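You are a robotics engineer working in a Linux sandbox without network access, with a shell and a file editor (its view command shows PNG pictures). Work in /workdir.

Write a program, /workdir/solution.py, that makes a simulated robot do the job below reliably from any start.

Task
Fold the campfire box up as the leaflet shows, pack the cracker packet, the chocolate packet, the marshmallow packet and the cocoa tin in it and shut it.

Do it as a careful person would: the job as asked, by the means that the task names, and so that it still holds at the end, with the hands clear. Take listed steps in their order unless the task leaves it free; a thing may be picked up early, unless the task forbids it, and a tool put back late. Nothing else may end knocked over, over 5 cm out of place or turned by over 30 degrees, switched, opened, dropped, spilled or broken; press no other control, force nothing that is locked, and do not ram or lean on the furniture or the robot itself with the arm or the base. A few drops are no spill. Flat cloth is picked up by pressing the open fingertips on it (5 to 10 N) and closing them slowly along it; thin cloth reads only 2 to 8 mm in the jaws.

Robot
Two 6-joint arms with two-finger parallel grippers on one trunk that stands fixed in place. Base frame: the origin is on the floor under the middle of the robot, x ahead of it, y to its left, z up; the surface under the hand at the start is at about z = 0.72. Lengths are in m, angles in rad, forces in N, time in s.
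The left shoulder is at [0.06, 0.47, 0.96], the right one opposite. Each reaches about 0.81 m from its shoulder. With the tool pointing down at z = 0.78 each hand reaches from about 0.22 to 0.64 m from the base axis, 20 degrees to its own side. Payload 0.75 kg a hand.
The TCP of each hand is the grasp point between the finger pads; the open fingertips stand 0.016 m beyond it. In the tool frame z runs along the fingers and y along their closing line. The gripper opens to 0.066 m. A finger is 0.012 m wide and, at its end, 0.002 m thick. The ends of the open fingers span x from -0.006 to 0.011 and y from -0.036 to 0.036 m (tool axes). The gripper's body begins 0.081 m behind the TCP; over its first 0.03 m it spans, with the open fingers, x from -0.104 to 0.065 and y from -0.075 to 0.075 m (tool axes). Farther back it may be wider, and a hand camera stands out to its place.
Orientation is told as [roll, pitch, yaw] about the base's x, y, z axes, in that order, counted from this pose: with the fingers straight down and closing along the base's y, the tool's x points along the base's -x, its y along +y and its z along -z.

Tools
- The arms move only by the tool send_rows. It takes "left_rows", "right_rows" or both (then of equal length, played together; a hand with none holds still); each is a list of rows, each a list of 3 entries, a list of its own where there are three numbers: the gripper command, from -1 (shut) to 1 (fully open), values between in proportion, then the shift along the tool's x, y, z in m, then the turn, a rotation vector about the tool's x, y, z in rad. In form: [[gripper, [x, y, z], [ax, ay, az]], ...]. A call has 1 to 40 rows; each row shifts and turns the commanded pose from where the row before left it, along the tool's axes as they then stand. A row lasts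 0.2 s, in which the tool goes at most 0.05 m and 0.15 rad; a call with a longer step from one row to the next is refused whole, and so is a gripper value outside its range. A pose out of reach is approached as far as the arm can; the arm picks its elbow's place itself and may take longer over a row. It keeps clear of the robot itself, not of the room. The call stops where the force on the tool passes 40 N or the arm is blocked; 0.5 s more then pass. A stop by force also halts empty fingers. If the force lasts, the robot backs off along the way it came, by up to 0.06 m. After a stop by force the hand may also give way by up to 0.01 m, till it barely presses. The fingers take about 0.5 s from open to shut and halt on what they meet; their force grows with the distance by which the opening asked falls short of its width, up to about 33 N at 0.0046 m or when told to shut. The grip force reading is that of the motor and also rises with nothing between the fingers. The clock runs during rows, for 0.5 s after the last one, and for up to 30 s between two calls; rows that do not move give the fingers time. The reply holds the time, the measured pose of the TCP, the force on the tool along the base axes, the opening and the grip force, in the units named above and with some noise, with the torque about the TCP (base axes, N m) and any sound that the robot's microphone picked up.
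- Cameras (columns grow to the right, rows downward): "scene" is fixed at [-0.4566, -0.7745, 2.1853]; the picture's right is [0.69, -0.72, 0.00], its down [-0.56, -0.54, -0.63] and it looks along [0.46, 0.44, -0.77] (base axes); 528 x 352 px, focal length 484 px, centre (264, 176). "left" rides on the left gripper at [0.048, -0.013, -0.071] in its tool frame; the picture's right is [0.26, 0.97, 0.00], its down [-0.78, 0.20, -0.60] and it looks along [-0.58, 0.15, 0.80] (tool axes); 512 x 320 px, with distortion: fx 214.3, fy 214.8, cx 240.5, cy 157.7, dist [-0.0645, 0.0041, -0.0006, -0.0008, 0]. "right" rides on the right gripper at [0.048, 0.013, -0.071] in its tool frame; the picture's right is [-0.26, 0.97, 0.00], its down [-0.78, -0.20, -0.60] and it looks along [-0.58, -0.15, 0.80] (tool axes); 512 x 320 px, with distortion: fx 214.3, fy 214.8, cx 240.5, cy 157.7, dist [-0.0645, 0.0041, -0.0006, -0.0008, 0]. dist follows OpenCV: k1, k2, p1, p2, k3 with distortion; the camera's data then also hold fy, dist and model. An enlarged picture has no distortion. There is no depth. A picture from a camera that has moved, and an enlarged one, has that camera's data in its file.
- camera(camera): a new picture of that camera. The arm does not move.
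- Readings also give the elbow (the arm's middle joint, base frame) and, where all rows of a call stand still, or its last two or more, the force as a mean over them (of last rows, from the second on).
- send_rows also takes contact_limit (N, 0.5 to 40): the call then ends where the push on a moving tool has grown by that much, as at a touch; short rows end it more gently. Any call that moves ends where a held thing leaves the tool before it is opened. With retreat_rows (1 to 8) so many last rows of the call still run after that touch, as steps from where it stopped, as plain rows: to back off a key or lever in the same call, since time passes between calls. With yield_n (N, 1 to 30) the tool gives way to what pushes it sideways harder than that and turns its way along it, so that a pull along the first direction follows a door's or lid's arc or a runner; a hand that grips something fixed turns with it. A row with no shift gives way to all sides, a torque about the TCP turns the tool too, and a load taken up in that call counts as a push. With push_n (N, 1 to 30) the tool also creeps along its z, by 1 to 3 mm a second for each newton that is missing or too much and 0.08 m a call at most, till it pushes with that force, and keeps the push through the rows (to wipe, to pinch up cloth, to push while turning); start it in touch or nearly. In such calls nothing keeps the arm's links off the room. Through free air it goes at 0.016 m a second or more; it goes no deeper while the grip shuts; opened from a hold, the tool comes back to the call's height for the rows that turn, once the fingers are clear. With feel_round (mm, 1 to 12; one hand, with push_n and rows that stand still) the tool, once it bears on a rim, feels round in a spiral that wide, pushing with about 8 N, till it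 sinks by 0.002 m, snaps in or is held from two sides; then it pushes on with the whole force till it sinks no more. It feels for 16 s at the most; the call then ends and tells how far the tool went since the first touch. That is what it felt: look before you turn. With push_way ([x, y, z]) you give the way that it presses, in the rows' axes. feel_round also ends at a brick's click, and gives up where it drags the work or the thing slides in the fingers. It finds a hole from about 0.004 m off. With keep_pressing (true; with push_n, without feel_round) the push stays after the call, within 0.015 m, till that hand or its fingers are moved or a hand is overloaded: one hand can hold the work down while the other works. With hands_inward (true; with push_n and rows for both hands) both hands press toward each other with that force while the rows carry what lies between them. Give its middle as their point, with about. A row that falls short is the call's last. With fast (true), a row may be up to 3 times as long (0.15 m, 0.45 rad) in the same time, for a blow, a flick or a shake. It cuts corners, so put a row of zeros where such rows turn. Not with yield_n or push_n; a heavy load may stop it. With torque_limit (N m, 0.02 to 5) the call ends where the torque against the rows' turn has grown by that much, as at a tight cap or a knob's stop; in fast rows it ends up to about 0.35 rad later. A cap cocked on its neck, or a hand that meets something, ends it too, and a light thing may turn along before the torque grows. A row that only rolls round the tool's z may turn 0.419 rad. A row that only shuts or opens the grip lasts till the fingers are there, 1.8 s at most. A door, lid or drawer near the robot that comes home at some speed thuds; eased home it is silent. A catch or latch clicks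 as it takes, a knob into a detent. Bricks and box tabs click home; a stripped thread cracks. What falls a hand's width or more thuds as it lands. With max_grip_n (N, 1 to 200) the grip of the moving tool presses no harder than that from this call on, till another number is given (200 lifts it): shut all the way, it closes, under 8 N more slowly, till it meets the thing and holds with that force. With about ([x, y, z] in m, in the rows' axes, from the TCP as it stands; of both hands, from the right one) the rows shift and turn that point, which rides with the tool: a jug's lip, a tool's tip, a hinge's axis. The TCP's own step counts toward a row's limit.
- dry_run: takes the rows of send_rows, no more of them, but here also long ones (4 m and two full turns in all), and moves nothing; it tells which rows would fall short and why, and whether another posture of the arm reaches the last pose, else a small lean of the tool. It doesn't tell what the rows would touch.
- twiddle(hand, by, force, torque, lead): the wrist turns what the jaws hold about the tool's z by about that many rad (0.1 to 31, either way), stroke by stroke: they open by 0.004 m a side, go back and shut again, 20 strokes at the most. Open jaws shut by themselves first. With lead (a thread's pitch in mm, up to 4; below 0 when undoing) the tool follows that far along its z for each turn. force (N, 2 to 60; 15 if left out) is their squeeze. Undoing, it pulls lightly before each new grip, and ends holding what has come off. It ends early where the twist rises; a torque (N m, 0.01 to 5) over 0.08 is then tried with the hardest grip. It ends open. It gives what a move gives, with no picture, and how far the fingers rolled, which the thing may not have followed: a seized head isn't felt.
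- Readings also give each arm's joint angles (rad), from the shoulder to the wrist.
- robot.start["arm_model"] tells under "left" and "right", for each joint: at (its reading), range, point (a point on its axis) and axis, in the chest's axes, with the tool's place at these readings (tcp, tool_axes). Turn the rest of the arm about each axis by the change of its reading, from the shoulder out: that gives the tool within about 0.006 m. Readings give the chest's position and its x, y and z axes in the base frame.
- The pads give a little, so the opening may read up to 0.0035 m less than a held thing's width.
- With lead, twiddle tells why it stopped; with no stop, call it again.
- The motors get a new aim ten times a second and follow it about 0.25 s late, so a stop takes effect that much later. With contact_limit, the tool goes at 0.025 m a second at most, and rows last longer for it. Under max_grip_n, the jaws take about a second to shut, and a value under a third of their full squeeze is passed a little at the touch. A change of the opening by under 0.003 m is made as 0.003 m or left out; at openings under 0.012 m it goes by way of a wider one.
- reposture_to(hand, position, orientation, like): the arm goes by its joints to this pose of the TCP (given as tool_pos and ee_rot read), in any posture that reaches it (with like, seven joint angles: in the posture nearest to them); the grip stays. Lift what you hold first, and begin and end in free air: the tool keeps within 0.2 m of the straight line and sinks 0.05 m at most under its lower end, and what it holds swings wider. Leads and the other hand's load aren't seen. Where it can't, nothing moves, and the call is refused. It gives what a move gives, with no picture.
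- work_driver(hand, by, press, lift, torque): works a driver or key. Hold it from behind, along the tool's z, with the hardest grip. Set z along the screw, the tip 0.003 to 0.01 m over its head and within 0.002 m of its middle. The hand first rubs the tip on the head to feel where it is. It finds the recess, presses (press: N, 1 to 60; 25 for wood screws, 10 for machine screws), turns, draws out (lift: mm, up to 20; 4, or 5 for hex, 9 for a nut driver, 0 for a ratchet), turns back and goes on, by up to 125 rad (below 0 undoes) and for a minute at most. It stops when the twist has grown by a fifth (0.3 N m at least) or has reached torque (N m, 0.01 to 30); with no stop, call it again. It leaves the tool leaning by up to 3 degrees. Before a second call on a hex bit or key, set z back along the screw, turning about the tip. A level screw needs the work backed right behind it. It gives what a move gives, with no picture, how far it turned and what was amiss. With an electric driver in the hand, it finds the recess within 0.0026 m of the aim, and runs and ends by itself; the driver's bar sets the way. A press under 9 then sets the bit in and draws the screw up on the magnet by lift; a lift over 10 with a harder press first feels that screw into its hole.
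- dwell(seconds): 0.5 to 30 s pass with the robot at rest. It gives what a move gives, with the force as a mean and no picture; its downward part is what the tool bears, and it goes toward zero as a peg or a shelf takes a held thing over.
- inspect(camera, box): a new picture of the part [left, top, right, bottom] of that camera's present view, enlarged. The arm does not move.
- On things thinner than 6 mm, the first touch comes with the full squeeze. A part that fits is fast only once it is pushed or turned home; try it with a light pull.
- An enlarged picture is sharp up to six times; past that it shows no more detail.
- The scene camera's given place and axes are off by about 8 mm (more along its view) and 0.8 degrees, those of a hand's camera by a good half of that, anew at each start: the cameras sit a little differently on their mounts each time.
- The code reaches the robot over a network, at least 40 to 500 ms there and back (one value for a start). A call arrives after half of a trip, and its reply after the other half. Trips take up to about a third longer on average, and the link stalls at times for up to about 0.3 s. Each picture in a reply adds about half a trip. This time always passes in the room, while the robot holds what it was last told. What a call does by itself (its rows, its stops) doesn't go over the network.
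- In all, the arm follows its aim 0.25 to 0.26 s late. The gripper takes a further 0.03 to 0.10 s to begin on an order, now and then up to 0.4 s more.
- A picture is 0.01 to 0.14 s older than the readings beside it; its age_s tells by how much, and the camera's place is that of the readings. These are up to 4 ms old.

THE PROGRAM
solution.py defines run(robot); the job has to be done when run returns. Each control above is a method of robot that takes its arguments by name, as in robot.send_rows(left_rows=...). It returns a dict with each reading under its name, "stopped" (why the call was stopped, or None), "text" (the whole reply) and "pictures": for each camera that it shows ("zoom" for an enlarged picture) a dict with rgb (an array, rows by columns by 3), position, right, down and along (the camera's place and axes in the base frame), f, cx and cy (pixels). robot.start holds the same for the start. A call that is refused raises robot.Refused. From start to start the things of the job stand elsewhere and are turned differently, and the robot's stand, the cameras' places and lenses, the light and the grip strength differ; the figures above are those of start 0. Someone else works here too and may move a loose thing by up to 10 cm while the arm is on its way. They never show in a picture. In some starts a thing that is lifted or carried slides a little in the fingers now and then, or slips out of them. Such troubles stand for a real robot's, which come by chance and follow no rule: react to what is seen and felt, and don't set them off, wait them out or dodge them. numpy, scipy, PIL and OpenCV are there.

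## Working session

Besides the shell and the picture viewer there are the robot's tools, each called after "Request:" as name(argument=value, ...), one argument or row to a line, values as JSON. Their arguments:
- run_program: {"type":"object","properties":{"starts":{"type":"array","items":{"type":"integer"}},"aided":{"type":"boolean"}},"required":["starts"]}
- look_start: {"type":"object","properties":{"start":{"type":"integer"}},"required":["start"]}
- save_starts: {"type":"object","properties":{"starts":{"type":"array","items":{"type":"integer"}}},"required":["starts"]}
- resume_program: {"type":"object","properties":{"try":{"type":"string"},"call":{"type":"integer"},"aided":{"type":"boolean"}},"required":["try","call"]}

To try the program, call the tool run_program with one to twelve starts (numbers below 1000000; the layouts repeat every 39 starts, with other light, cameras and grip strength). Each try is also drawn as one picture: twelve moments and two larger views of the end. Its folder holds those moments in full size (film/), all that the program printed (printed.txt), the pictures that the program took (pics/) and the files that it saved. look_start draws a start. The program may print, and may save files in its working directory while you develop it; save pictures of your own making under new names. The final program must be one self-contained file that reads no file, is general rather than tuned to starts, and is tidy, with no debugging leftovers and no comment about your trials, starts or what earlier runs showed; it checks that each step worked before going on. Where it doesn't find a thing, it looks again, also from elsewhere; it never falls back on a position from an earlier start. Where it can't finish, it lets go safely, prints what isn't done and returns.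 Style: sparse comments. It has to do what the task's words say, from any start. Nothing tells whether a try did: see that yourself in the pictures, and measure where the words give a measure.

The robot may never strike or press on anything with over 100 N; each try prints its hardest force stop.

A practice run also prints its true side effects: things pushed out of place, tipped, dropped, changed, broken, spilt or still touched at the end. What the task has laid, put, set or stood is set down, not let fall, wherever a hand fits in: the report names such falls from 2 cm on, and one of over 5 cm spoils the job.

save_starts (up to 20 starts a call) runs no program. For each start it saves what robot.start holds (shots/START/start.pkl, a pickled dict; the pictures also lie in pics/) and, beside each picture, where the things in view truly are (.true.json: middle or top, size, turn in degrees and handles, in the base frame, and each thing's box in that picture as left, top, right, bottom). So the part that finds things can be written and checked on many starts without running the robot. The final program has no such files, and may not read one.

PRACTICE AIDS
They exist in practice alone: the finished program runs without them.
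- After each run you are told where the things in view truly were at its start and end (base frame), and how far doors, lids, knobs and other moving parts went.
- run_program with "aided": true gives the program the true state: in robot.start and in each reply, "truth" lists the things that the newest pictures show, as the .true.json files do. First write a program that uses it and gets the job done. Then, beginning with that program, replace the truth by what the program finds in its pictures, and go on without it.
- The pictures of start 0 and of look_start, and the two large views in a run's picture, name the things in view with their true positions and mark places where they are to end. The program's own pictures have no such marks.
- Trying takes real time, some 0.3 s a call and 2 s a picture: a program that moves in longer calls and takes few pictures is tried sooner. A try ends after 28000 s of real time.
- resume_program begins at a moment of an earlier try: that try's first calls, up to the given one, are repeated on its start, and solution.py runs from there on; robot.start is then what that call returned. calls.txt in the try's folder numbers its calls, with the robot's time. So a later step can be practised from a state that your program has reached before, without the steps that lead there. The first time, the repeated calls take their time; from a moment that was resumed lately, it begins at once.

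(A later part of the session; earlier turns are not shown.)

```bash
cd /workdir; ls; wc -l src/*.py; cat src/m_job.py
```

```text
dev
pics
runs
shots
solution.py
src
start0
  113 src/a_geo.py
   92 src/b_shapes.py
  110 src/c_view.py
   94 src/d_fit.py
  177 src/e_world.py
  113 src/f_arm.py
  182 src/g_rig.py
  166 src/h_lever.py
  124 src/i_scout.py
  381 src/j_job.py
  189 src/k_pack.py
  147 src/m_job.py
    8 src/z_run.py
 1896 total
class Job(Packer):
    def make_room(self):
        world = self.world
        start, sides, middle = world['box'], self.station(-0.115), self.station(-0.01)
        start[2] = sides[2] + wrap(start[2] - sides[2])
        blank = lambda places: cKDTree(np.vstack([edge_points(pose_panels(place, ()))[::3, :2] for place in places]))
        keep_off = [(blank([*np.linspace(start, sides, 12), (DRAG_X, *start[1:])]), 0.02),
                    (blank(np.linspace(sides, middle, 6)), 0.05)]
        for _ in range(3):
            for name in ITEMS:
                self.clear_away(name, keep_off)

    def raise_sides(self):
        sides, station = sorted(SIDES, key=lambda side: self.world.way(side[1], 0)[0]), self.station(-0.115)

        def awkwardness(side):
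            try:
                return abs(self.lever(side).lean) + 10 * sides.index(side)
            except Failed:
                return np.inf

        self.shift(station, 2)
        self.fold(min(sides, key=awkwardness), 50, station)
        for side in sides:
            self.fold(side, 83, station)

    def tuck_ears(self):
        for end, kind in ((-1, 'front ear'), (1, 'back ear')):
            ears = [(kind, -1), (kind, 1)]
            for _ in range(4):
                for ear in ears:
                    if self.world.angle(ear) < 45:
                        self.shift(self.station(-0.01), 2)
                        self.tuck(ear)
                view = self.overlook(end)
                self.world.follow(view, 0.003, least=0.7)
                for ear in ears:
                    if not self.vacant(view, ear, 0.4, **{kind: -4}):
                        self.world.expect(ear, 0, 15)
                if all(self.world.angle(ear) > 45 for ear in ears):
                    break
            else:
                raise Failed(f'a {kind} stands out')

    def front_stands(self):
        world, view = self.world, self.overlook(-1)
        standing, sprung = (90, 82, 98), [(3, 5, 8), (37, 3, 11), (52, 25, 25), (52, 50, 35), (52, 35, 60)]
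        world.choose(self.whole_box(), 'box', [partial(world.suppose, FRONT, state, 7, drift)
                                               for state in (standing, *sprung) for drift in (0.004, 0.02)])
        world.suppose(FRONT, standing, 2)
        if self.vacant(view, 'front', 0.65, front=50):
            return True
        if not world.follow(view, 0.005, FRONT, sprung, 7):
            world.suppose(FRONT, (52, 40, 50), 12)
        return False

    def lock_front(self):
        for _ in range(4):
            if not (self.clicks and self.world.angle('front') > 80):
                self.shift(self.station(-0.01), 2)
                try:
                    self.roll_in()
                except Stopped:
                    self.let_go()
            if self.front_stands():
                self.latch()
                if self.clicks:
                    return self.world.suppose(FRONT, (90, 90, 89), 0)
                self.front_stands()
        raise Failed('the tabs do not click home')

    def crease_lid(self):
        self.fold('flap', 48, self.station(-0.01))
        for side in (-1, 1):
            self.fold(('wing', side), 88, self.station(-0.01))

    def fill(self):
        world, station = self.world, self.station(-0.01)
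        self.shift(station)
        for name in SLOTS:
            self.pack(name, station)
        self.park_all()
        view = self.whole_box()
        if world.follow(view, 0.003):
            self.take_stock(view)
        if not all(self.packed(name, 2) for name in SLOTS):
            raise Failed('the things do not lie clear of the lid')

    def is_shut(self):
        world, flap = self.world, min(self.world.angle('flap'), 60)
        states = [(89, 92, 87), (52, 25, -30), (52, 25, 10), (52, 42, -30), (52, 42, 10)]
        states += [(*state, flap) for state in ((0, 0), (14, 0), (35, 8), (52, 25), (52, 42), (72, 52), (85, 70))]
        seen = lambda view: any(world.follow(view, drift, LID, states, 6, 0.88) for drift in (0.004, 0.025))
        fold = lambda: world.angle('back') + world.angle('lid')
        self.park_all()
        sure = seen(self.whole_box())
        if not sure or fold() > 150:
            sure |= seen(self.look_from(*self.lookouts(world.point(0, -150))[0]))
            self.park_all()
        if not sure:
            raise Failed('cannot make out the lid')
        return fold() > 174

    def shut(self):
        world = self.world
        if self.is_shut():
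            return
        self.shift(self.station(-0.01), 2)
        self.park_all()
        others = [name for name in PANELS if name not in ('lid', 'flap')]
        holder = self.steady(np.vstack([self.obstacles(*others, back=90, lid=angle) for angle in range(30, 66, 5)]))
        if world.angle('back') < 8:
            self.raise_lid()
        self.tuck_flap(self.lay_lid(holder))
        if not self.is_shut():
            raise Failed('the lid does not stay shut')

    def let_go(self):
        """Takes both hands off the work."""
        for arm in list(self.out):
            with suppress(Failed):
                self.grip(arm, arm.opening + 10)
            with suppress(Failed):
                self.withdraw(arm)
        for arm in list(self.out) * 2:
            with suppress(Failed):
                if arm in self.out:
                    self.park(arm)

    def attempt(self, step):
        """Tries a step up to four times; gives what went wrong the last time, if anything."""
        for _ in range(4):
            try:
                return step(self)
            except Exception as error:
                trouble = error
                if not isinstance(error, Failed): import traceback; print(traceback.format_exc())  # dev
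                print('NOTE trouble', step.__name__, repr(error))  # dev
            self.let_go()
            with suppress(Failed):
                self.sighted(None, drift=0.008)
        return trouble


STEPS = {'finding the things': Job.survey, 'making room': Job.make_room, 'raising the sides': Job.raise_sides,
         'turning the ears in': Job.tuck_ears, 'locking the front wall': Job.lock_front,
         'creasing the wings and the flap': Job.crease_lid, 'packing': Job.fill, 'shutting the lid': Job.shut}
```

```bash
cd /workdir; cat src/e_world.py; cat dev/H.py
```

```text
class World:
    """A Kalman filter over the errors of arms and cameras, the places of things and the creases' angles."""

    def __init__(self):
        arm = [0.025, 0.007, 0.008, 0.045, 0.045, 0.04, 0.005, 0.003, 0.003, 0.006, 0.006, 0.003]
        sigmas = {'left': arm, 'right': arm, 'scene': [0.01] * 3 + [0.012] * 3, 'jitter': [0] * 6, 'box': [0] * 3}
        sigmas.update({name: [0] for name in CREASES})
        sigmas.update({name: [0] * 3 for name in ITEMS})
        ends = np.cumsum([len(s) for s in sigmas.values()])
        self.at = {name: np.arange(end - len(s), end) for (name, s), end in zip(sigmas.items(), ends)}
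        self.x, self.P = np.zeros(ends[-1]), np.diag(np.concatenate(list(sigmas.values())) ** 2)
        self.kin, self.mount, self.level = {}, {}, {}
        self.table, self.leaflet, self.leaflet_score = np.array([[0.4, 0]] * 2), np.zeros((0, 3)), 0.004

    def __getitem__(self, name):
        return self.x[self.at[name]]

    def guess(self, name, value, sigma):
        i = self.at[name]
        self.x[i], self.P[i], self.P[:, i] = value, 0, 0
        self.blur(name, sigma)

    def blur(self, name, sigma):
        self.P[self.at[name], self.at[name]] += np.square(sigma)

    def sigma(self, name):
        return np.sqrt(self.P[self.at[name], self.at[name]])

    def angle(self, crease):
        return float(np.degrees(self[crease][0]))

    def expect(self, crease, degrees, sigma=5):
        self.guess(crease, rad(degrees), rad(sigma))

    def suppose(self, creases, angles, sigma, drift=0.0):
        self.blur('box', np.multiply([1, 1, 4], drift))
        for crease, angle in zip(creases, angles):
            self.expect(crease, angle, sigma)

    def point(self, x, y, z=0):
        return np.r_[self['box'][:2], TABLE] + self.way(x, y, z) / 1000

    def way(self, x, y, z=0):
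        return rz(self['box'][2]) @ [x, y, z]

    def camera(self, view, x=None):
        x = self.x if x is None else x
        error, jitter = x[self.at[view.hand or 'scene']], x[self.at['jitter']]
        if view.hand is None:
            return view.eye + error[:3], rv(error[3:]) @ view.axes
        p, R = self.kin[view.hand].true(view.q, error)
        Q = R @ rv(error[9:] + jitter[3:])
        offset, turn = self.mount[view.hand]
        return p - TIP_X * R[:, 0] + jitter[:3] + Q @ offset, Q @ turn

    def solids(self, thing, x=None):
        x = self.x if x is None else x
        place = x[self.at[thing]]
        if thing == 'box':
            return pose_panels(place, [x[self.at[name][0]] for name in CREASES])
        return [(ITEMS[thing].solid, np.r_[place[:2], TABLE + self.level.get(thing, 0)], rz(place[2]))]

    def match(self, view, thing):
        """The state that this view suggests, its covariance, the points matched and those in sight."""
        self.guess('jitter', 0, [0.0004] * 3 + [0.002] * 3 if view.hand else 0)
        names = [view.hand or 'scene', 'jitter', thing] + (CREASES if thing == 'box' else [])
        i = np.concatenate([self.at[name] for name in names])
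        i = i[self.P[i, i] > 1e-12]

        def scene(part):
            x = self.x.copy()
            x[i] = part
            return self.camera(view, x), self.solids(thing, x)

        before = self.P[np.ix_(i, i)]
        screens = [solid for other in ('box', *self.level) if thing not in ('box', other) for solid in self.solids(other)]
        mean, cov, count, sight = fit(view, scene, self.x[i], before, card_edges if thing == 'box' else item_edges, screens)
        gain = np.linalg.solve(before + 1e-14 * np.eye(len(i)), self.P[i]).T
        return self.x + gain @ (mean - self.x[i]), self.P - gain @ (before - cov) @ gain.T, count, sight

    def choose(self, view, thing, suppositions, least=0.75):
        """Keeps the supposition that the view bears out best, if it bears out any."""
        kept, tries = (self.x, self.P), []
        for suppose in suppositions:
            self.x, self.P = kept[0].copy(), kept[1].copy()
            suppose()
            tries.append(self.match(view, thing))
        x, P, count, sight = max(tries, key=lambda t: t[2] ** 3 / t[3] ** 2)
        good = count >= 20 and count > least * sight
        self.x, self.P = (x, (P + P.T) / 2) if good else kept
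        return good

    def refutes(self, view):
        """Whether the view shows that the box is not where it is thought to be."""
        kept = self.P.copy()
        self.suppose((), (), 0, 0.004)
        count, sight = self.match(view, 'box')[2:]
        self.P = kept
        print('NOTE refutes', count, sight)  # dev
        return sight >= 20 and count < 0.7 * sight

    def see(self, view, thing='box'):
        return self.choose(view, thing, [lambda: None])

    def follow(self, view, drift, creases=(), states=((),), sigma=6, least=0.8):
        """Finds the box again after it may have slid, with these creases near one of these states."""
        return any(self.choose(view, 'box', [partial(self.suppose, creases, state, sigma, spread) for state in states], least)
                   for spread in (drift, 3 * drift))

    def plan_view(self, view, height=0.0):
        """The picture laid onto a level plane over the table, cell by cell of GRID."""
        camera = self.camera(view)
        cells = np.dstack([GRID, np.full(GRID.shape[:2], TABLE + height)])
        return sample(view.rgb, view.project(cells, camera))

    def find(self, view, thing):
        """Searches the whole table; a thing that lies on the card is taken to be that much higher."""
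        blue = looks_like('table', self.plan_view(view)).astype('u1')
        seen = GRID[cv2.morphologyEx(blue, cv2.MORPH_OPEN, np.ones((7, 7), 'u1')) > 0]
        self.table = np.array([np.vstack([seen, self.table]).min(0), np.vstack([seen, self.table]).max(0)])
        return self.find_box(view) if thing == 'box' else self.find_leaflet(view) if thing == 'leaflet' else self.find_item(view, thing)

    def find_box(self, view):
        sight, angles = np.array([0.4, 0, TABLE]) - self.camera(view)[0], [self[name][0] for name in CREASES]

        def outlines(yaw):
            panels = [solid.outline @ R[:, :2].T + p for solid, p, R in pose_panels(np.array([0, 0, yaw]), angles)]
            return [panel[:, :2] - (panel[:, 2:] - TABLE) * sight[:2] / sight[2] for panel in panels]

        plan = self.plan_view(view)
        found = scan(looks_like('box', plan) * 1.0 - looks_like('table', plan), outlines, range(0, 360, 3), 100)
        best = found[0][1]
        turned = next(place for _, place in found if np.cos(place[2] - best[2]) < 0)
        return self.choose(view, 'box', [lambda p=p, k=k: self.guess('box', p, np.multiply([0.03, 0.03, 0.08], k))
                                         for p, k in ((best, 0.4), (best, 1), (turned, 0.4))])

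    def find_item(self, view, name):
        item, plan = ITEMS[name], self.plan_view(view, ITEMS[name].height)
        within = ((GRID > self.table[0] - 0.02) & (GRID < self.table[1] + 0.02)).all(-1)
        own = cv2.morphologyEx(looks_like(name, plan).astype('u1'), cv2.MORPH_CLOSE, np.ones((3, 3), 'u1')) * within
        ground = (looks_like('table', plan) | looks_like('box', plan)) * (1 - own) * (cv2.blur(own * 1.0, (7, 7)) > 0.1)
        score, place = scan(own - 0.3 * ground, lambda yaw: [item.solid.outline @ rz(yaw)[:2, :2].T],
                            range(0, 1 if item.round else 180, 10), 22)[0]
        top = item.solid.points * (0.8, 0.8, 0) @ rz(place[2]).T + np.r_[place[:2], TABLE + item.height]
        if score < 0.45 * item.length * item.width or sample(view.rgb, view.project(top, self.camera(view))).any(1).mean() < 0.65:
            return False
        self.level[name] = CARD * covered(self.solids('box'), np.r_[place[:2], 1], -UP[None])[0]
        turns, spread = (0, np.pi / 2)[:1 + (0 < item.length - item.width < 0.01)], [0.008, 0.008, 0.2 * (not item.round)]
        return self.choose(view, name, [lambda t=t: self.guess(name, place + (0, 0, t), spread) for t in turns], 0.6)

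    def find_leaflet(self, view):
        """The leaflet leans back from the line where it meets the table."""
        plan, foot = self.plan_view(view), np.array(both([(0.213, 0), (0.213, 0.024)]))[:, ::-1]
        score, place = scan(looks_like('leaflet', plan) * 1.0 - looks_like('table', plan), lambda yaw: [foot @ rz(yaw)[:2, :2].T],
                            range(-26, 27, 2), 64, 0.5, (np.abs(GRID - (0.66, 0)) < (0.15, 0.28)).all(-1))[0]
        if score > self.leaflet_score:
            y, z = np.mgrid[-0.22:0.221:0.02, 0.01:0.275:0.02].reshape(2, -1)
            points = np.vstack([np.c_[0.15 * z, y, z], np.c_[0.7 * z, y, 0 * z]])
            self.leaflet, self.leaflet_score = points @ rz(place[2]).T + np.r_[place[:2], TABLE], score
        return score > 0.008


def scan(evidence, outlines, yaws, size, surround=1.5, where=True):
    """For each yaw, the score and the place where the outlines cover most evidence and have least round them."""
    evidence, found = np.pad(evidence.astype('f4'), size), []
    for yaw in rad(yaws):
        shape = np.zeros((2 * size + 1,) * 2, 'u1')
        for outline in outlines(yaw):
            cv2.fillConvexPoly(shape, np.int32((outline / CELL + size + 0.5)[:, ::-1]), 1)
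        ring = cv2.dilate(shape, np.ones((9, 9), 'u1')) - shape
        score = cv2.matchTemplate(evidence, (shape - surround * ring).astype('f4'), cv2.TM_CCORR) * where
        found.append((score.max() * CELL ** 2, np.r_[GRID[np.unravel_index(score.argmax(), score.shape)], yaw]))
    return sorted(found, key=lambda f: -f[0])


CELL = 0.004
GRID = np.mgrid[0.1:0.92:CELL, -0.72:0.72:CELL].transpose(1, 2, 0)
"""dev harness: loads src, logs every move and every view to out.txt"""
import sys,os,pickle,inspect,time,re
HIDE=None
sys.path.insert(0,'/workdir/dev')
import S
from S import *
from vis import overlay
J=None
def truth(): return {t['name'].replace('campfire ',''):t for t in J.reply.get('truth',[])}
def angles():
    return ' '.join(sorted(f"{''.join(w[0] for w in t['name'].split()[2:])}={t['now']:.0f}" for t in J.reply.get('truth',[]) if abs(t.get('now',0))>0.5 and not (HIDE and re.search(HIDE,t['name']))))
def boxtxt():
    b=truth().get('box')
    if not b: return ''
    w=J.world['box']; e=rz(-w[2])[:2,:2]@(np.array(b['centre'][:2])-w[:2])*1000
    return 'b[%.0f %.0f %.0f%s]'%(*e,np.degrees(wrap(rad(b['yaw'])-w[2])),' t%.0f'%b['tilt'] if b['tilt'] else '')
def caller():
    fr=[f for f in inspect.stack(0)[2:] if f.function not in('go','_go','<listcomp>','<lambda>')]
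    st=next((f.frame.f_locals[k] for f in fr for k in ('self','s') if isinstance(f.frame.f_locals.get(k),Stance)),None)
    return fr[0].function+(':'+fr[1].function if fr[0].function in('travel','see','measure') else ''),st
N=[0]; TR={}
def notes(): return [l[:110] for l in J.reply['text'].split('\n') if not l.startswith(('left_','right_','left joints','right joints','chest','clock','stops so'))]
def short(c): return c if isinstance(c,str) else ('l' if c[1]<0 else 'r')+''.join(w[0] for w in c[0].split())
def install(job):
    global J
    J=job; sys.stdout=open('out.txt','w',buffering=1); os.makedirs('ov',exist_ok=True)
    go0,see0,match0=Rig.go,World.choose,World.match
    def _go(self,moves,*a,**k):
        err=None
        try: go0(self,moves,*a,**k)
        except Failed as e: err=e
        name,st=caller(); o='#%d %.0f %s'%(N[0],self.reply['clock'],name); B=rz(self.world['box'][2])
        f=lambda v,d=0:' '.join('%.*f'%(d,x) for x in v)
        for arm in moves:
            if st and st.arm is arm:
                _,out,ax=st.frame(); T=(arm.torque-np.cross(TIP*arm.pose()[1][:,2],arm.force))@ax
                o+=' %s A[%s] B[%s] o%.1f S%.0f F[%.0f %.0f %.0f] T%.2f'%(arm.name[0],f(st.finger(),1),f(st.finger(1)[:2],1),arm.opening,self.reply[arm.name+'_finger_force'],arm.force@out,arm.force@ax,arm.force[2],T)
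            else:
                p=arm.pose()[0]; o+=' %s[%s] e[%s] F[%s] o%.0f'%(arm.name[0],f((p-self.world.point(0,0))@B*1000),f((p-arm.pose(arm.aim)[0])@B*1000,1),f(arm.force@B),arm.opening)
        note=[l[:110] for l in self.reply['text'].split('\n') if not l.startswith(('left_','right_','left joints','right joints','chest','clock','stops so'))]
        print(o,angles(),boxtxt(),'ERR %s'%err if err else '',note or '')
        if err: raise err
    def _match(self,view,thing):
        r=match0(self,view,thing); k=r[2]**3/r[3]**2
        if k>=getattr(view,'bestk',-1): view.bestk=k; view.best=(r[2],r[2]/r[3]); cv2.imwrite('ov/%03d_%s.png'%(view.no,thing.split()[0]),overlay(view)[...,::-1])
        return r
    def report(view,ok,extra=''):
        w=J.world; print('  VIEW %d %s %s n%d %.2f'%(view.no,view.hand or 'scene','ok' if ok else 'BAD',*getattr(view,'best',(0,0))),extra,'|',angles(),boxtxt())
    def _see(self,view,thing='box',*a,**k):
        view.bestk=-1; ok=see0(self,view,thing,*a,**k); t=truth().get(thing)
        if not ok and not os.path.exists('ov/%03d.pkl'%view.no):
            import copy; v=copy.copy(view); v.rgb=v.rgb.round().astype('u1'); pickle.dump((v,self,thing,TR),open('ov/%03d.pkl'%view.no,'wb'))
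        report(view,ok,' '.join('%s=%.0f'%(short(c),self.angle(c)) for c in CREASES if abs(self.angle(c))>1.5) if thing=='box' else thing+(' err[%.0f %.0f %.0f]'%(*(self[thing][:2]-t['centre'][:2])*1000,np.degrees(wrap(2*(self[thing][2]-rad(t['yaw'])))/2)) if t else '')); return ok
    grip0=Rig.grip
    def _grip(self,arm,*a,**k):
        err=None
        try: grip0(self,arm,*a,**k)
        except Failed as e: err=e
        name,st=caller()
        print('#%d grip'%N[0],('A[%.1f %.1f] B[%.1f %.1f] '%(*st.finger()[:2],*st.finger(1)[:2]) if st else '')+'o%.1f S%.0f Fz%.0f'%(arm.opening,self.reply[arm.name+'_finger_force'],arm.force[2]),angles(),boxtxt(),'ERR %s'%err if err else '',notes() or '')
        if err: raise err
    Rig.grip=_grip
    init0=View.__init__
    def _init(self,*a,**k): init0(self,*a,**k); self.no=N[0]
    Rig.go,World.choose,World.match,View.__init__=_go,_see,_match,_init
class Counted:
    def __init__(s,robot): s.r=robot; s.start=robot.start; s.Refused=robot.Refused
    def __getattr__(s,n):
        f=getattr(s.r,n)
        def g(**k):
            N[0]+=1; r=f(**k); TR.update({t['name']:t for t in r.get('truth',[])}); return r
        return g
def checkpoint(name):
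    d={k:v for k,v in J.__dict__.items() if k not in('robot','reply')}
    pickle.dump((N[0],d),open('ck_%s.pkl'%name,'wb')); print('CHECKPOINT',name,N[0])
def start(robot,ck=None):
    job=Job.__new__(Job)
    if ck:
        N[0],d=pickle.load(open('/workdir/runs/'+ck,'rb')); job.__dict__.update(d); job.robot=Counted(robot); job.reply=robot.start; job.__dict__.setdefault('out',set()); job.__dict__.setdefault('gain',{c:np.ones(3) for c in (None,*HANDS)})
    else: job.__init__(Counted(robot))
    install(job); return job
def guard(f):
    import traceback
    try: f()
    except Exception: traceback.print_exc(file=sys.stdout)
```

```bash
cd /workdir; cat src/i_scout.py src/g_rig.py
```

```text
class Scout(Rig):
    def survey(self):
        world = self.world
        self.out = set(self.arms.values())
        for camera, gain in self.gain.items():
            self.balance(View(self.robot.start['pictures'][camera or 'scene'], gain), gain)
        self.locate('box')
        self.balance(self.whole_box(), self.gain[None])
        self.lidward = 1 if world.way(0, 1)[1] > 0 else -1
        self.lid_arm, self.front_arm = [self.arms[hand] for hand in HANDS[::self.lidward]]
        for arm in self.arms.values():
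            self.calibrate(arm)
            view = self.look_from(*self.lookouts(np.array([0.4, 0.45 * arm.side]))[0], clear=0.15)
            for name in ITEMS:
                if view and not world[name].any():
                    world.find(view, name)
            self.park(arm)
        world.see(self.whole_box())
        self.locate('leaflet', *[name for name in ITEMS if not world[name].any()])

    def calibrate(self, arm):
        """Views of the blank from several attitudes tell the errors of the arm and its camera."""
        good = 0
        for yaw, lean, height in ((0, 15, 0.15), (70, 0, 0.11), (-60, 25, 0.11), (0, 0, 0.08), (35, 30, 0.09)):
            options = []
            for y in range(0, 200, 40):
                spot = self.world.point(0, 140 + y if arm is self.lid_arm else -y) + UP * height
                spot[0] = np.clip(spot[0], 0.33, 0.43)
                out = unit((spot - arm.kin.S) * [1, 1, 0])
                for more in (0, 12, -12):
                    pose = spot, tilted(out, lean + more, rz(rad(yaw)) @ -out), 1
                    options.append((y / 4000 + abs(more) / 500, arm, [pose], pose))
            self.travel(arm, *roomiest(options), clear=0.07)
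            view = self.look(arm)
            if view and self.world.see(view):
                good += 1
                self.balance(view, self.gain[arm.name], 1 / good)
        if good < 3:
            raise Failed(f'the {arm.name} camera does not make out the blank')

    def balance(self, view, gain, weight=1.0):
        """Corrects a camera's gains by how the flat card shows, which is the warm-coloured part of the table's middle."""
        points = np.mgrid[0.28:0.56:0.01, -0.3:0.3:0.01, TABLE:TABLE + 0.1].reshape(3, -1).T
        rgb = sample(view.rgb, view.project(points, self.world.camera(view)))
        red, blue, level = hues(rgb)
        card = (red - blue > 0.25) & (level > 45) & (rgb.max(1) < 247 * gain.min())
        if card.sum() > 50:
            gain *= np.exp(weight * np.array([0.22 - np.median(red[card]), 0, -0.32 - np.median(blue[card])]))
        print('NOTE gain', view.hand, card.sum(), gain.round(2))  # dev

    def lookouts(self, place):
        """Arms and poses for a view from above, those that show this place best first."""
        options = [(arm, np.array([x, y * arm.side, 1.0]), R, 1) for arm in self.arms.values()
                   for x, y, R in ((0.24, 0.4, DOWN_AXES), (0.38, 0.44, DOWN_AXES), (0.54, 0.38, DOWN_AXES),
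                                   (0.25, 0.18, ry(0.15) @ DOWN_AXES), (0.44, 0.2, DOWN_AXES))]
        return sorted(options, key=lambda o: np.linalg.norm(o[1][:2] + (0.12, 0) - place[:2]))

    def look_from(self, arm, *pose, clear=0.27):
        self.alone(arm)
        self.travel(arm, *pose, clear=clear)
        return self.look(arm)

    def whole_box(self):
        return self.overview(self.world.point(0, 75), 0.33)

    def locate(self, *things):
        """Looks with the scene camera, and for what that doesn't show with the hands' cameras."""
        world = self.world
        self.park_all()
        view = self.overview(np.array([0.4, 0, TABLE]), 0.45 if things == ('box',) else 0.6)
        missing = [thing for thing in things if not world.find(view, thing)]
        if things == ('box',) and not missing:
            world.see(self.whole_box())
        last = missing[-1] in world.at and world[missing[-1]].any() if missing else False
        for lookout in self.lookouts(world[missing[-1]] if last else np.array([0.5, 0.0])):
            if not missing:
                return
            view = self.look_from(*lookout)
            missing = [thing for thing in missing if view is None or not world.find(view, thing)]
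        if set(missing) - {'leaflet'}:
            raise Failed('cannot find the ' + ', '.join(missing))

    def sighted(self, arm, crease=None, angles=(None,), drift=0.003):
        """Looks for the box with the hand's camera, then the scene's; False if it is not where the hand was sent for."""
        world, expected, creases = self.world, self.world['box'], [crease] * (crease is not None)
        for look in (lambda: self.look(arm), self.whole_box)[arm is None:]:
            view = look()
            any_angle = [*angles, *range(0, 100 * len(creases), 14)]
            for spread, least, guesses in ((drift, 0.88, angles), (0.02, 0.85, any_angle), (0.04, 0.8, any_angle)):
                if world.choose(view, 'box', [partial(world.suppose, creases, [a], 6, spread) for a in guesses], least):
                    if view.hand and spread > 0.01 and world.refutes(self.whole_box()):
                        break
                    return (np.abs(world['box'] - expected) < (0.015, 0.015, 0.08)).all()
        self.locate('box')
        return False

    def confirm(self, arm, drift=0.003):
        if not self.sighted(arm, drift=drift):
            raise Failed('the box has moved')

    def overlook(self, end):
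        """A view along the box from above its front (-1) or its back (1)."""
        arm, way = (self.lid_arm, self.front_arm)[end < 0], self.world.way(0, -end)
        poses = [(lean, (self.world.point(0, end * (125 - 2 * lean), 170), tilted(way, lean, -way), -1)) for lean in (0, -10, 10, 20)]
        return self.look_from(arm, *roomiest([(abs(lean) / 500, arm, [pose], pose) for lean, pose in poses]), clear=0.12)

    def vacant(self, view, panel, most, **angles):
        """Whether at most this share of card shows where the panel would be if the creases stood at these angles."""
        world, camera = self.world, self.world.camera(view)
        folds = [rad(angles.get(kind_of(crease), world.angle(crease))) for crease in CREASES]
        solid, p, R = dict(zip(PANELS, pose_panels(world['box'], folds)))[panel]
        uv = view.project(np.vstack([solid.points * k + solid.points.mean(0) * (1 - k) for k in (0.9, 0.7, 0.4)]) @ R.T + p, camera)
        near = [covered(world.solids('box'), camera[0], view.rays(uv + d, camera)) for d in product((-3, 3), repeat=2)]
        rgb = sample(view.rgb, uv)[~np.any(near, 0)]
        print('NOTE vacant', panel, (rgb.max(1) > 32).sum(), looks_like('table', rgb).sum(), looks_like('box', rgb).sum())  # dev
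        return looks_like('box', rgb).sum() <= most * (rgb.max(1) > 32).sum()

    def obstacles(self, *but, **angles):
        """Points on all that stands up from the table."""
        world = self.world
        folds = [rad(angles.get(crease, world.angle(crease))) for crease in CREASES]
        solids = [*zip(PANELS, pose_panels(world['box'], folds)), *[(name, *world.solids(name)) for name in ITEMS]]
        points = np.vstack([edge_points([solid for name, solid in solids if name not in but]), world.leaflet])
        return points[points[:, 2] > TABLE + 0.012]
class Stopped(Failed):
    pass


class Slipped(Stopped):
    pass


class Rig:
    def __init__(self, robot):
        self.robot, self.world, self.reply = robot, World(), robot.start
        self.arms = {hand: Arm(hand, robot.start, self.world) for hand in HANDS}
        self.gain = {camera: np.ones(3) for camera in (None, *HANDS)}
        self.scene = View(robot.start['pictures']['scene'], self.gain[None])
        self.unsure, self.out, self.clicks = set(self.arms.values()), set(), 0

    def take(self, reply):
        self.reply = reply
        self.clicks += reply['text'].partition('heard:')[2].split('\n')[0].count('click')
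        for arm in self.arms.values():
            arm.read(reply)

    def other(self, arm):
        return self.arms[HANDS[arm.name == 'left']]

    def vet(self, paths):
        for k in range(len(next(iter(paths.values()))) - 1, -1, -2):
            poses = [paths[hand][k][:3] if hand in paths else (*arm.pose(), arm.grip) for hand, arm in self.arms.items()]
            if gap(*poses) < 0.003:
                raise Failed('the hands would meet')
        for hand, path in paths.items():
            q = self.arms[hand].aim
            for p, R, _, _ in path:
                q = self.arms[hand].solve(p, R, q)
                if (q < LOW).any() or (q > HIGH).any():
                    raise Failed(f'the {hand} arm cannot reach that far')

    def go(self, moves, step=0.03, turn=0.09, **options):
        """Plays {arm: waypoints}; a waypoint is (tip, axes, grip, push), where None or nothing keeps the last."""
        paths = {arm.name: arm.path(points, step, turn) for arm, points in moves.items()}
        count = max(map(len, paths.values()))
        paths = {hand: path + path[-1:] * (count - len(path)) for hand, path in paths.items()}
        self.vet(paths)
        for first in range(0, count, 40):
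            self.send(moves, {f'{hand}_rows': self.arms[hand].rows(path[first:first + 40]) for hand, path in paths.items()}, options)

    def send(self, arms, rows, options):
        try:
            self.take(self.robot.send_rows(**rows, **options))
            trouble = self.reply['stopped'] or ('out of reach' in self.reply['text'] and 'out of reach')
        except self.robot.Refused as refusal:
            trouble = str(refusal)
        if trouble:
            for arm in arms:
                arm.sync(arm.q.copy())
            self.unsure |= set(arms)
            if 'held thing' not in trouble:
                raise Stopped(trouble)
            for arm in set(self.arms.values()) - set(arms):
                self.bear_down(arm)
            raise Slipped(trouble)

    def bear_down(self, arm):
        """A hand that holds the box down gives way at the other's stop, so its push is built up again."""
        for _ in range(4):
            if arm.push[2] < -8 and arm.force[2] < 1 - arm.push[2]:
                self.unsure.add(arm)
                self.go({arm: [(arm.pose(arm.aim)[0] - UP * 0.003,)]})

    def grip(self, arm, opening, most=200):
        arm.grip = jaws(opening)
        self.send([arm], {f'{arm.name}_rows': [[arm.grip, [0, 0, 0], [0, 0, 0]]]}, {'max_grip_n': most})

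    def trace(self, moves, most=0.012, persist=True, limit=np.inf, **options):
        """Goes through the poses one by one, leading each arm by as much as its load holds it back."""
        lead = dict.fromkeys(moves, FREE)
        for poses in zip(*moves.values()):
            with suppress(*[Slipped] * persist):
                self.go({arm: [(pose[0] + lead[arm], *pose[1:])] for arm, pose in zip(moves, poses)}, 0.008, **options)
            for arm, pose in zip(moves, poses):
                lead[arm] = np.clip(lead[arm] + 0.7 * (pose[0] - arm.pose()[0]), -most, most)
                if np.linalg.norm(arm.force) > limit:
                    raise Stopped('something is in the way')

    def reset(self, arm):
        """Makes the commanded pose known again; the hand has to be in free air."""
        p, R = arm.kin.fk(arm.q)
        q = arm.q
        with suppress(self.robot.Refused):
            self.take(self.robot.reposture_to(hand=arm.name, position=(p - TIP * R[:, 2]).tolist(),
                                              orientation=Rotation.from_matrix(R @ DOWN_AXES).as_euler('xyz').tolist(),
                                              like=np.insert(q * arm.sign, 2, 0).tolist()))
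            arm.way = np.clip(arm.way + (arm.q - q) / 0.002, -1, 1)
            arm.sync(q)
            self.unsure.discard(arm)

    def above(self, arm, p, R, grip, clear):
        p = p + UP * max(0, TABLE + clear - hand_points(p, R, grip)[:, 2].min())
        inward = unit((arm.kin.S - p) * [1, 1, 0])
        options = [p + inward * d for d in (0, 0.02, 0.04, 0.07, 0.1)]
        return max(options, key=lambda o: min(arm.room([(o, R, grip)]), 0.05))

    def travel(self, arm, p, R, grip=None, clear=0.11):
        """Up till the hand clears this height, over by the joints, and down."""
        grip = arm.grip if grip is None else grip
        self.out.add(arm)
        here, axes = arm.pose(arm.aim)
        points = [(self.above(arm, here, axes, arm.grip, clear), axes, None, FREE)]
        if arm in self.unsure:
            self.go({arm: points})
            self.reset(arm)
        for aside in (0, 0.08, 0.16, None):
            if aside is None:
                raise Failed('no way past the other hand')
            route, via = list(points), self.above(arm, p + (0, aside * arm.side, 0), R, grip, clear)
            a, b = arm.solve(*points[0][:2], arm.aim), arm.solve(via, R)
            for q in np.linspace(a, b, int(np.abs(b - a).max() / 0.07) + 2)[1:]:
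                tip, axes = arm.pose(q)
                route.append((tip + UP * max(0, TABLE + clear - hand_points(tip, axes, grip)[:, 2].min()), axes, grip))
            route += [(self.above(arm, p, R, grip, clear), R), (p, R)]
            other = self.other(arm)
            if min(gap(pose, (*other.pose(), other.grip)) for pose in arm.path(route, 0.04, 0.12)[2:]) > 0.008:
                break
        self.go({arm: route}, 0.04, 0.12)
        if np.linalg.norm(arm.pose()[0] - p) > 0.009:
            self.reset(arm)
            self.go({arm: [(p + UP * 0.01, R), (p, R)]}, 0.01)

    def parking(self, arm):
        """A pose off the work where the arm hides the least of the table from the scene camera."""
        spots = np.mgrid[0.27:0.58:0.05, -0.4:0.41:0.05, TABLE:TABLE + 0.1].reshape(3, -1).T
        rays, options = unit(spots - self.scene.eye), []
        for x, y, z in ((0.32, 0.47, 0.93), (0.3, 0.58, 0.93), (0.45, 0.55, 0.93), (0.52, 0.53, 0.93), (0.07, 0.2, 0.95)):
            p = np.array([x, y * arm.side, z])
            out = unit((p - arm.kin.S) * [1, 1, 0])
            R = frame(out * 0.3 - UP, -out)
            joints = np.vstack([arm.kin.chain(arm.solve(p, R))[2][1:4], p]) - self.scene.eye
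            links = np.vstack([np.linspace(a, b, 8) for a, b in zip(joints, joints[1:])])
            hidden = np.linalg.norm(np.cross(links[:, None], rays), axis=2).min(0) < 0.06
            options.append((hidden @ (0.5 - np.abs(spots[:, 1])) + 0.5 * (x < 0.2) + x, p, R))
        return min(options, key=lambda o: o[0])[1:]

    def park(self, arm, clear=0.11):
        self.travel(arm, *self.parking(arm), None, clear)
        self.out.discard(arm)

    def park_all(self):
        for arm in [arm for arm in self.arms.values() if arm in self.out]:
            self.park(arm)

    def alone(self, arm):
        if self.other(arm) in self.out:
            self.park(self.other(arm))

    def withdraw(self, arm, wider=0, by=0.05):
        p, R = arm.pose()
        self.go({arm: [(p, R, jaws(arm.opening + wider), FREE), (p + unit(UP - 2 * R[:, 2]) * by,)]}, 0.015)

    def look(self, arm):
        picture, mount = self.robot.camera(camera=arm.name)['pictures'][arm.name], self.world.mount
        view = View(picture, self.gain[arm.name], arm.name, arm.q)
        if arm.name not in mount:
            offset, turn, misfit = find_mount(view, *arm.kin.fk(arm.q), arm.opening / 1000)
            if misfit > 0.8:
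                return None
            mount[arm.name] = offset, turn
        fingers = hand_shape(round(arm.opening))[0][4:] + (TIP_X, 0, 0)
        view.mask([np.maximum(corners(box), (-1, -1, -0.07)) for box in fingers], mount[arm.name])
        return view

    def overview(self, centre, radius):
        camera = self.world.camera(self.scene)
        uv, r = self.scene.project(centre, camera), radius * self.scene.f / np.linalg.norm(centre - camera[0])
        size = np.array(self.scene.rgb.shape[1::-1])
        box = np.r_[np.clip(uv - r, 0, size - 20), np.clip(uv + r, 20, size)].astype(int).tolist()
        view = View(self.robot.inspect(camera='scene', box=box)['pictures']['zoom'], self.gain[None])
        cube = corners([[-0.04] * 3, [0.04] * 3])
        for arm in self.arms.values():
            (p, R), joints = arm.pose(), arm.kin.chain(arm.q)[2][1:4]
            view.mask([np.vstack([a + cube, b + cube]) for a, b in zip(joints, joints[1:])]
                      + [corners(box) @ R.T + p for box in hand_shape(round(arm.opening))[0]], self.world.camera(view))
        return view
```

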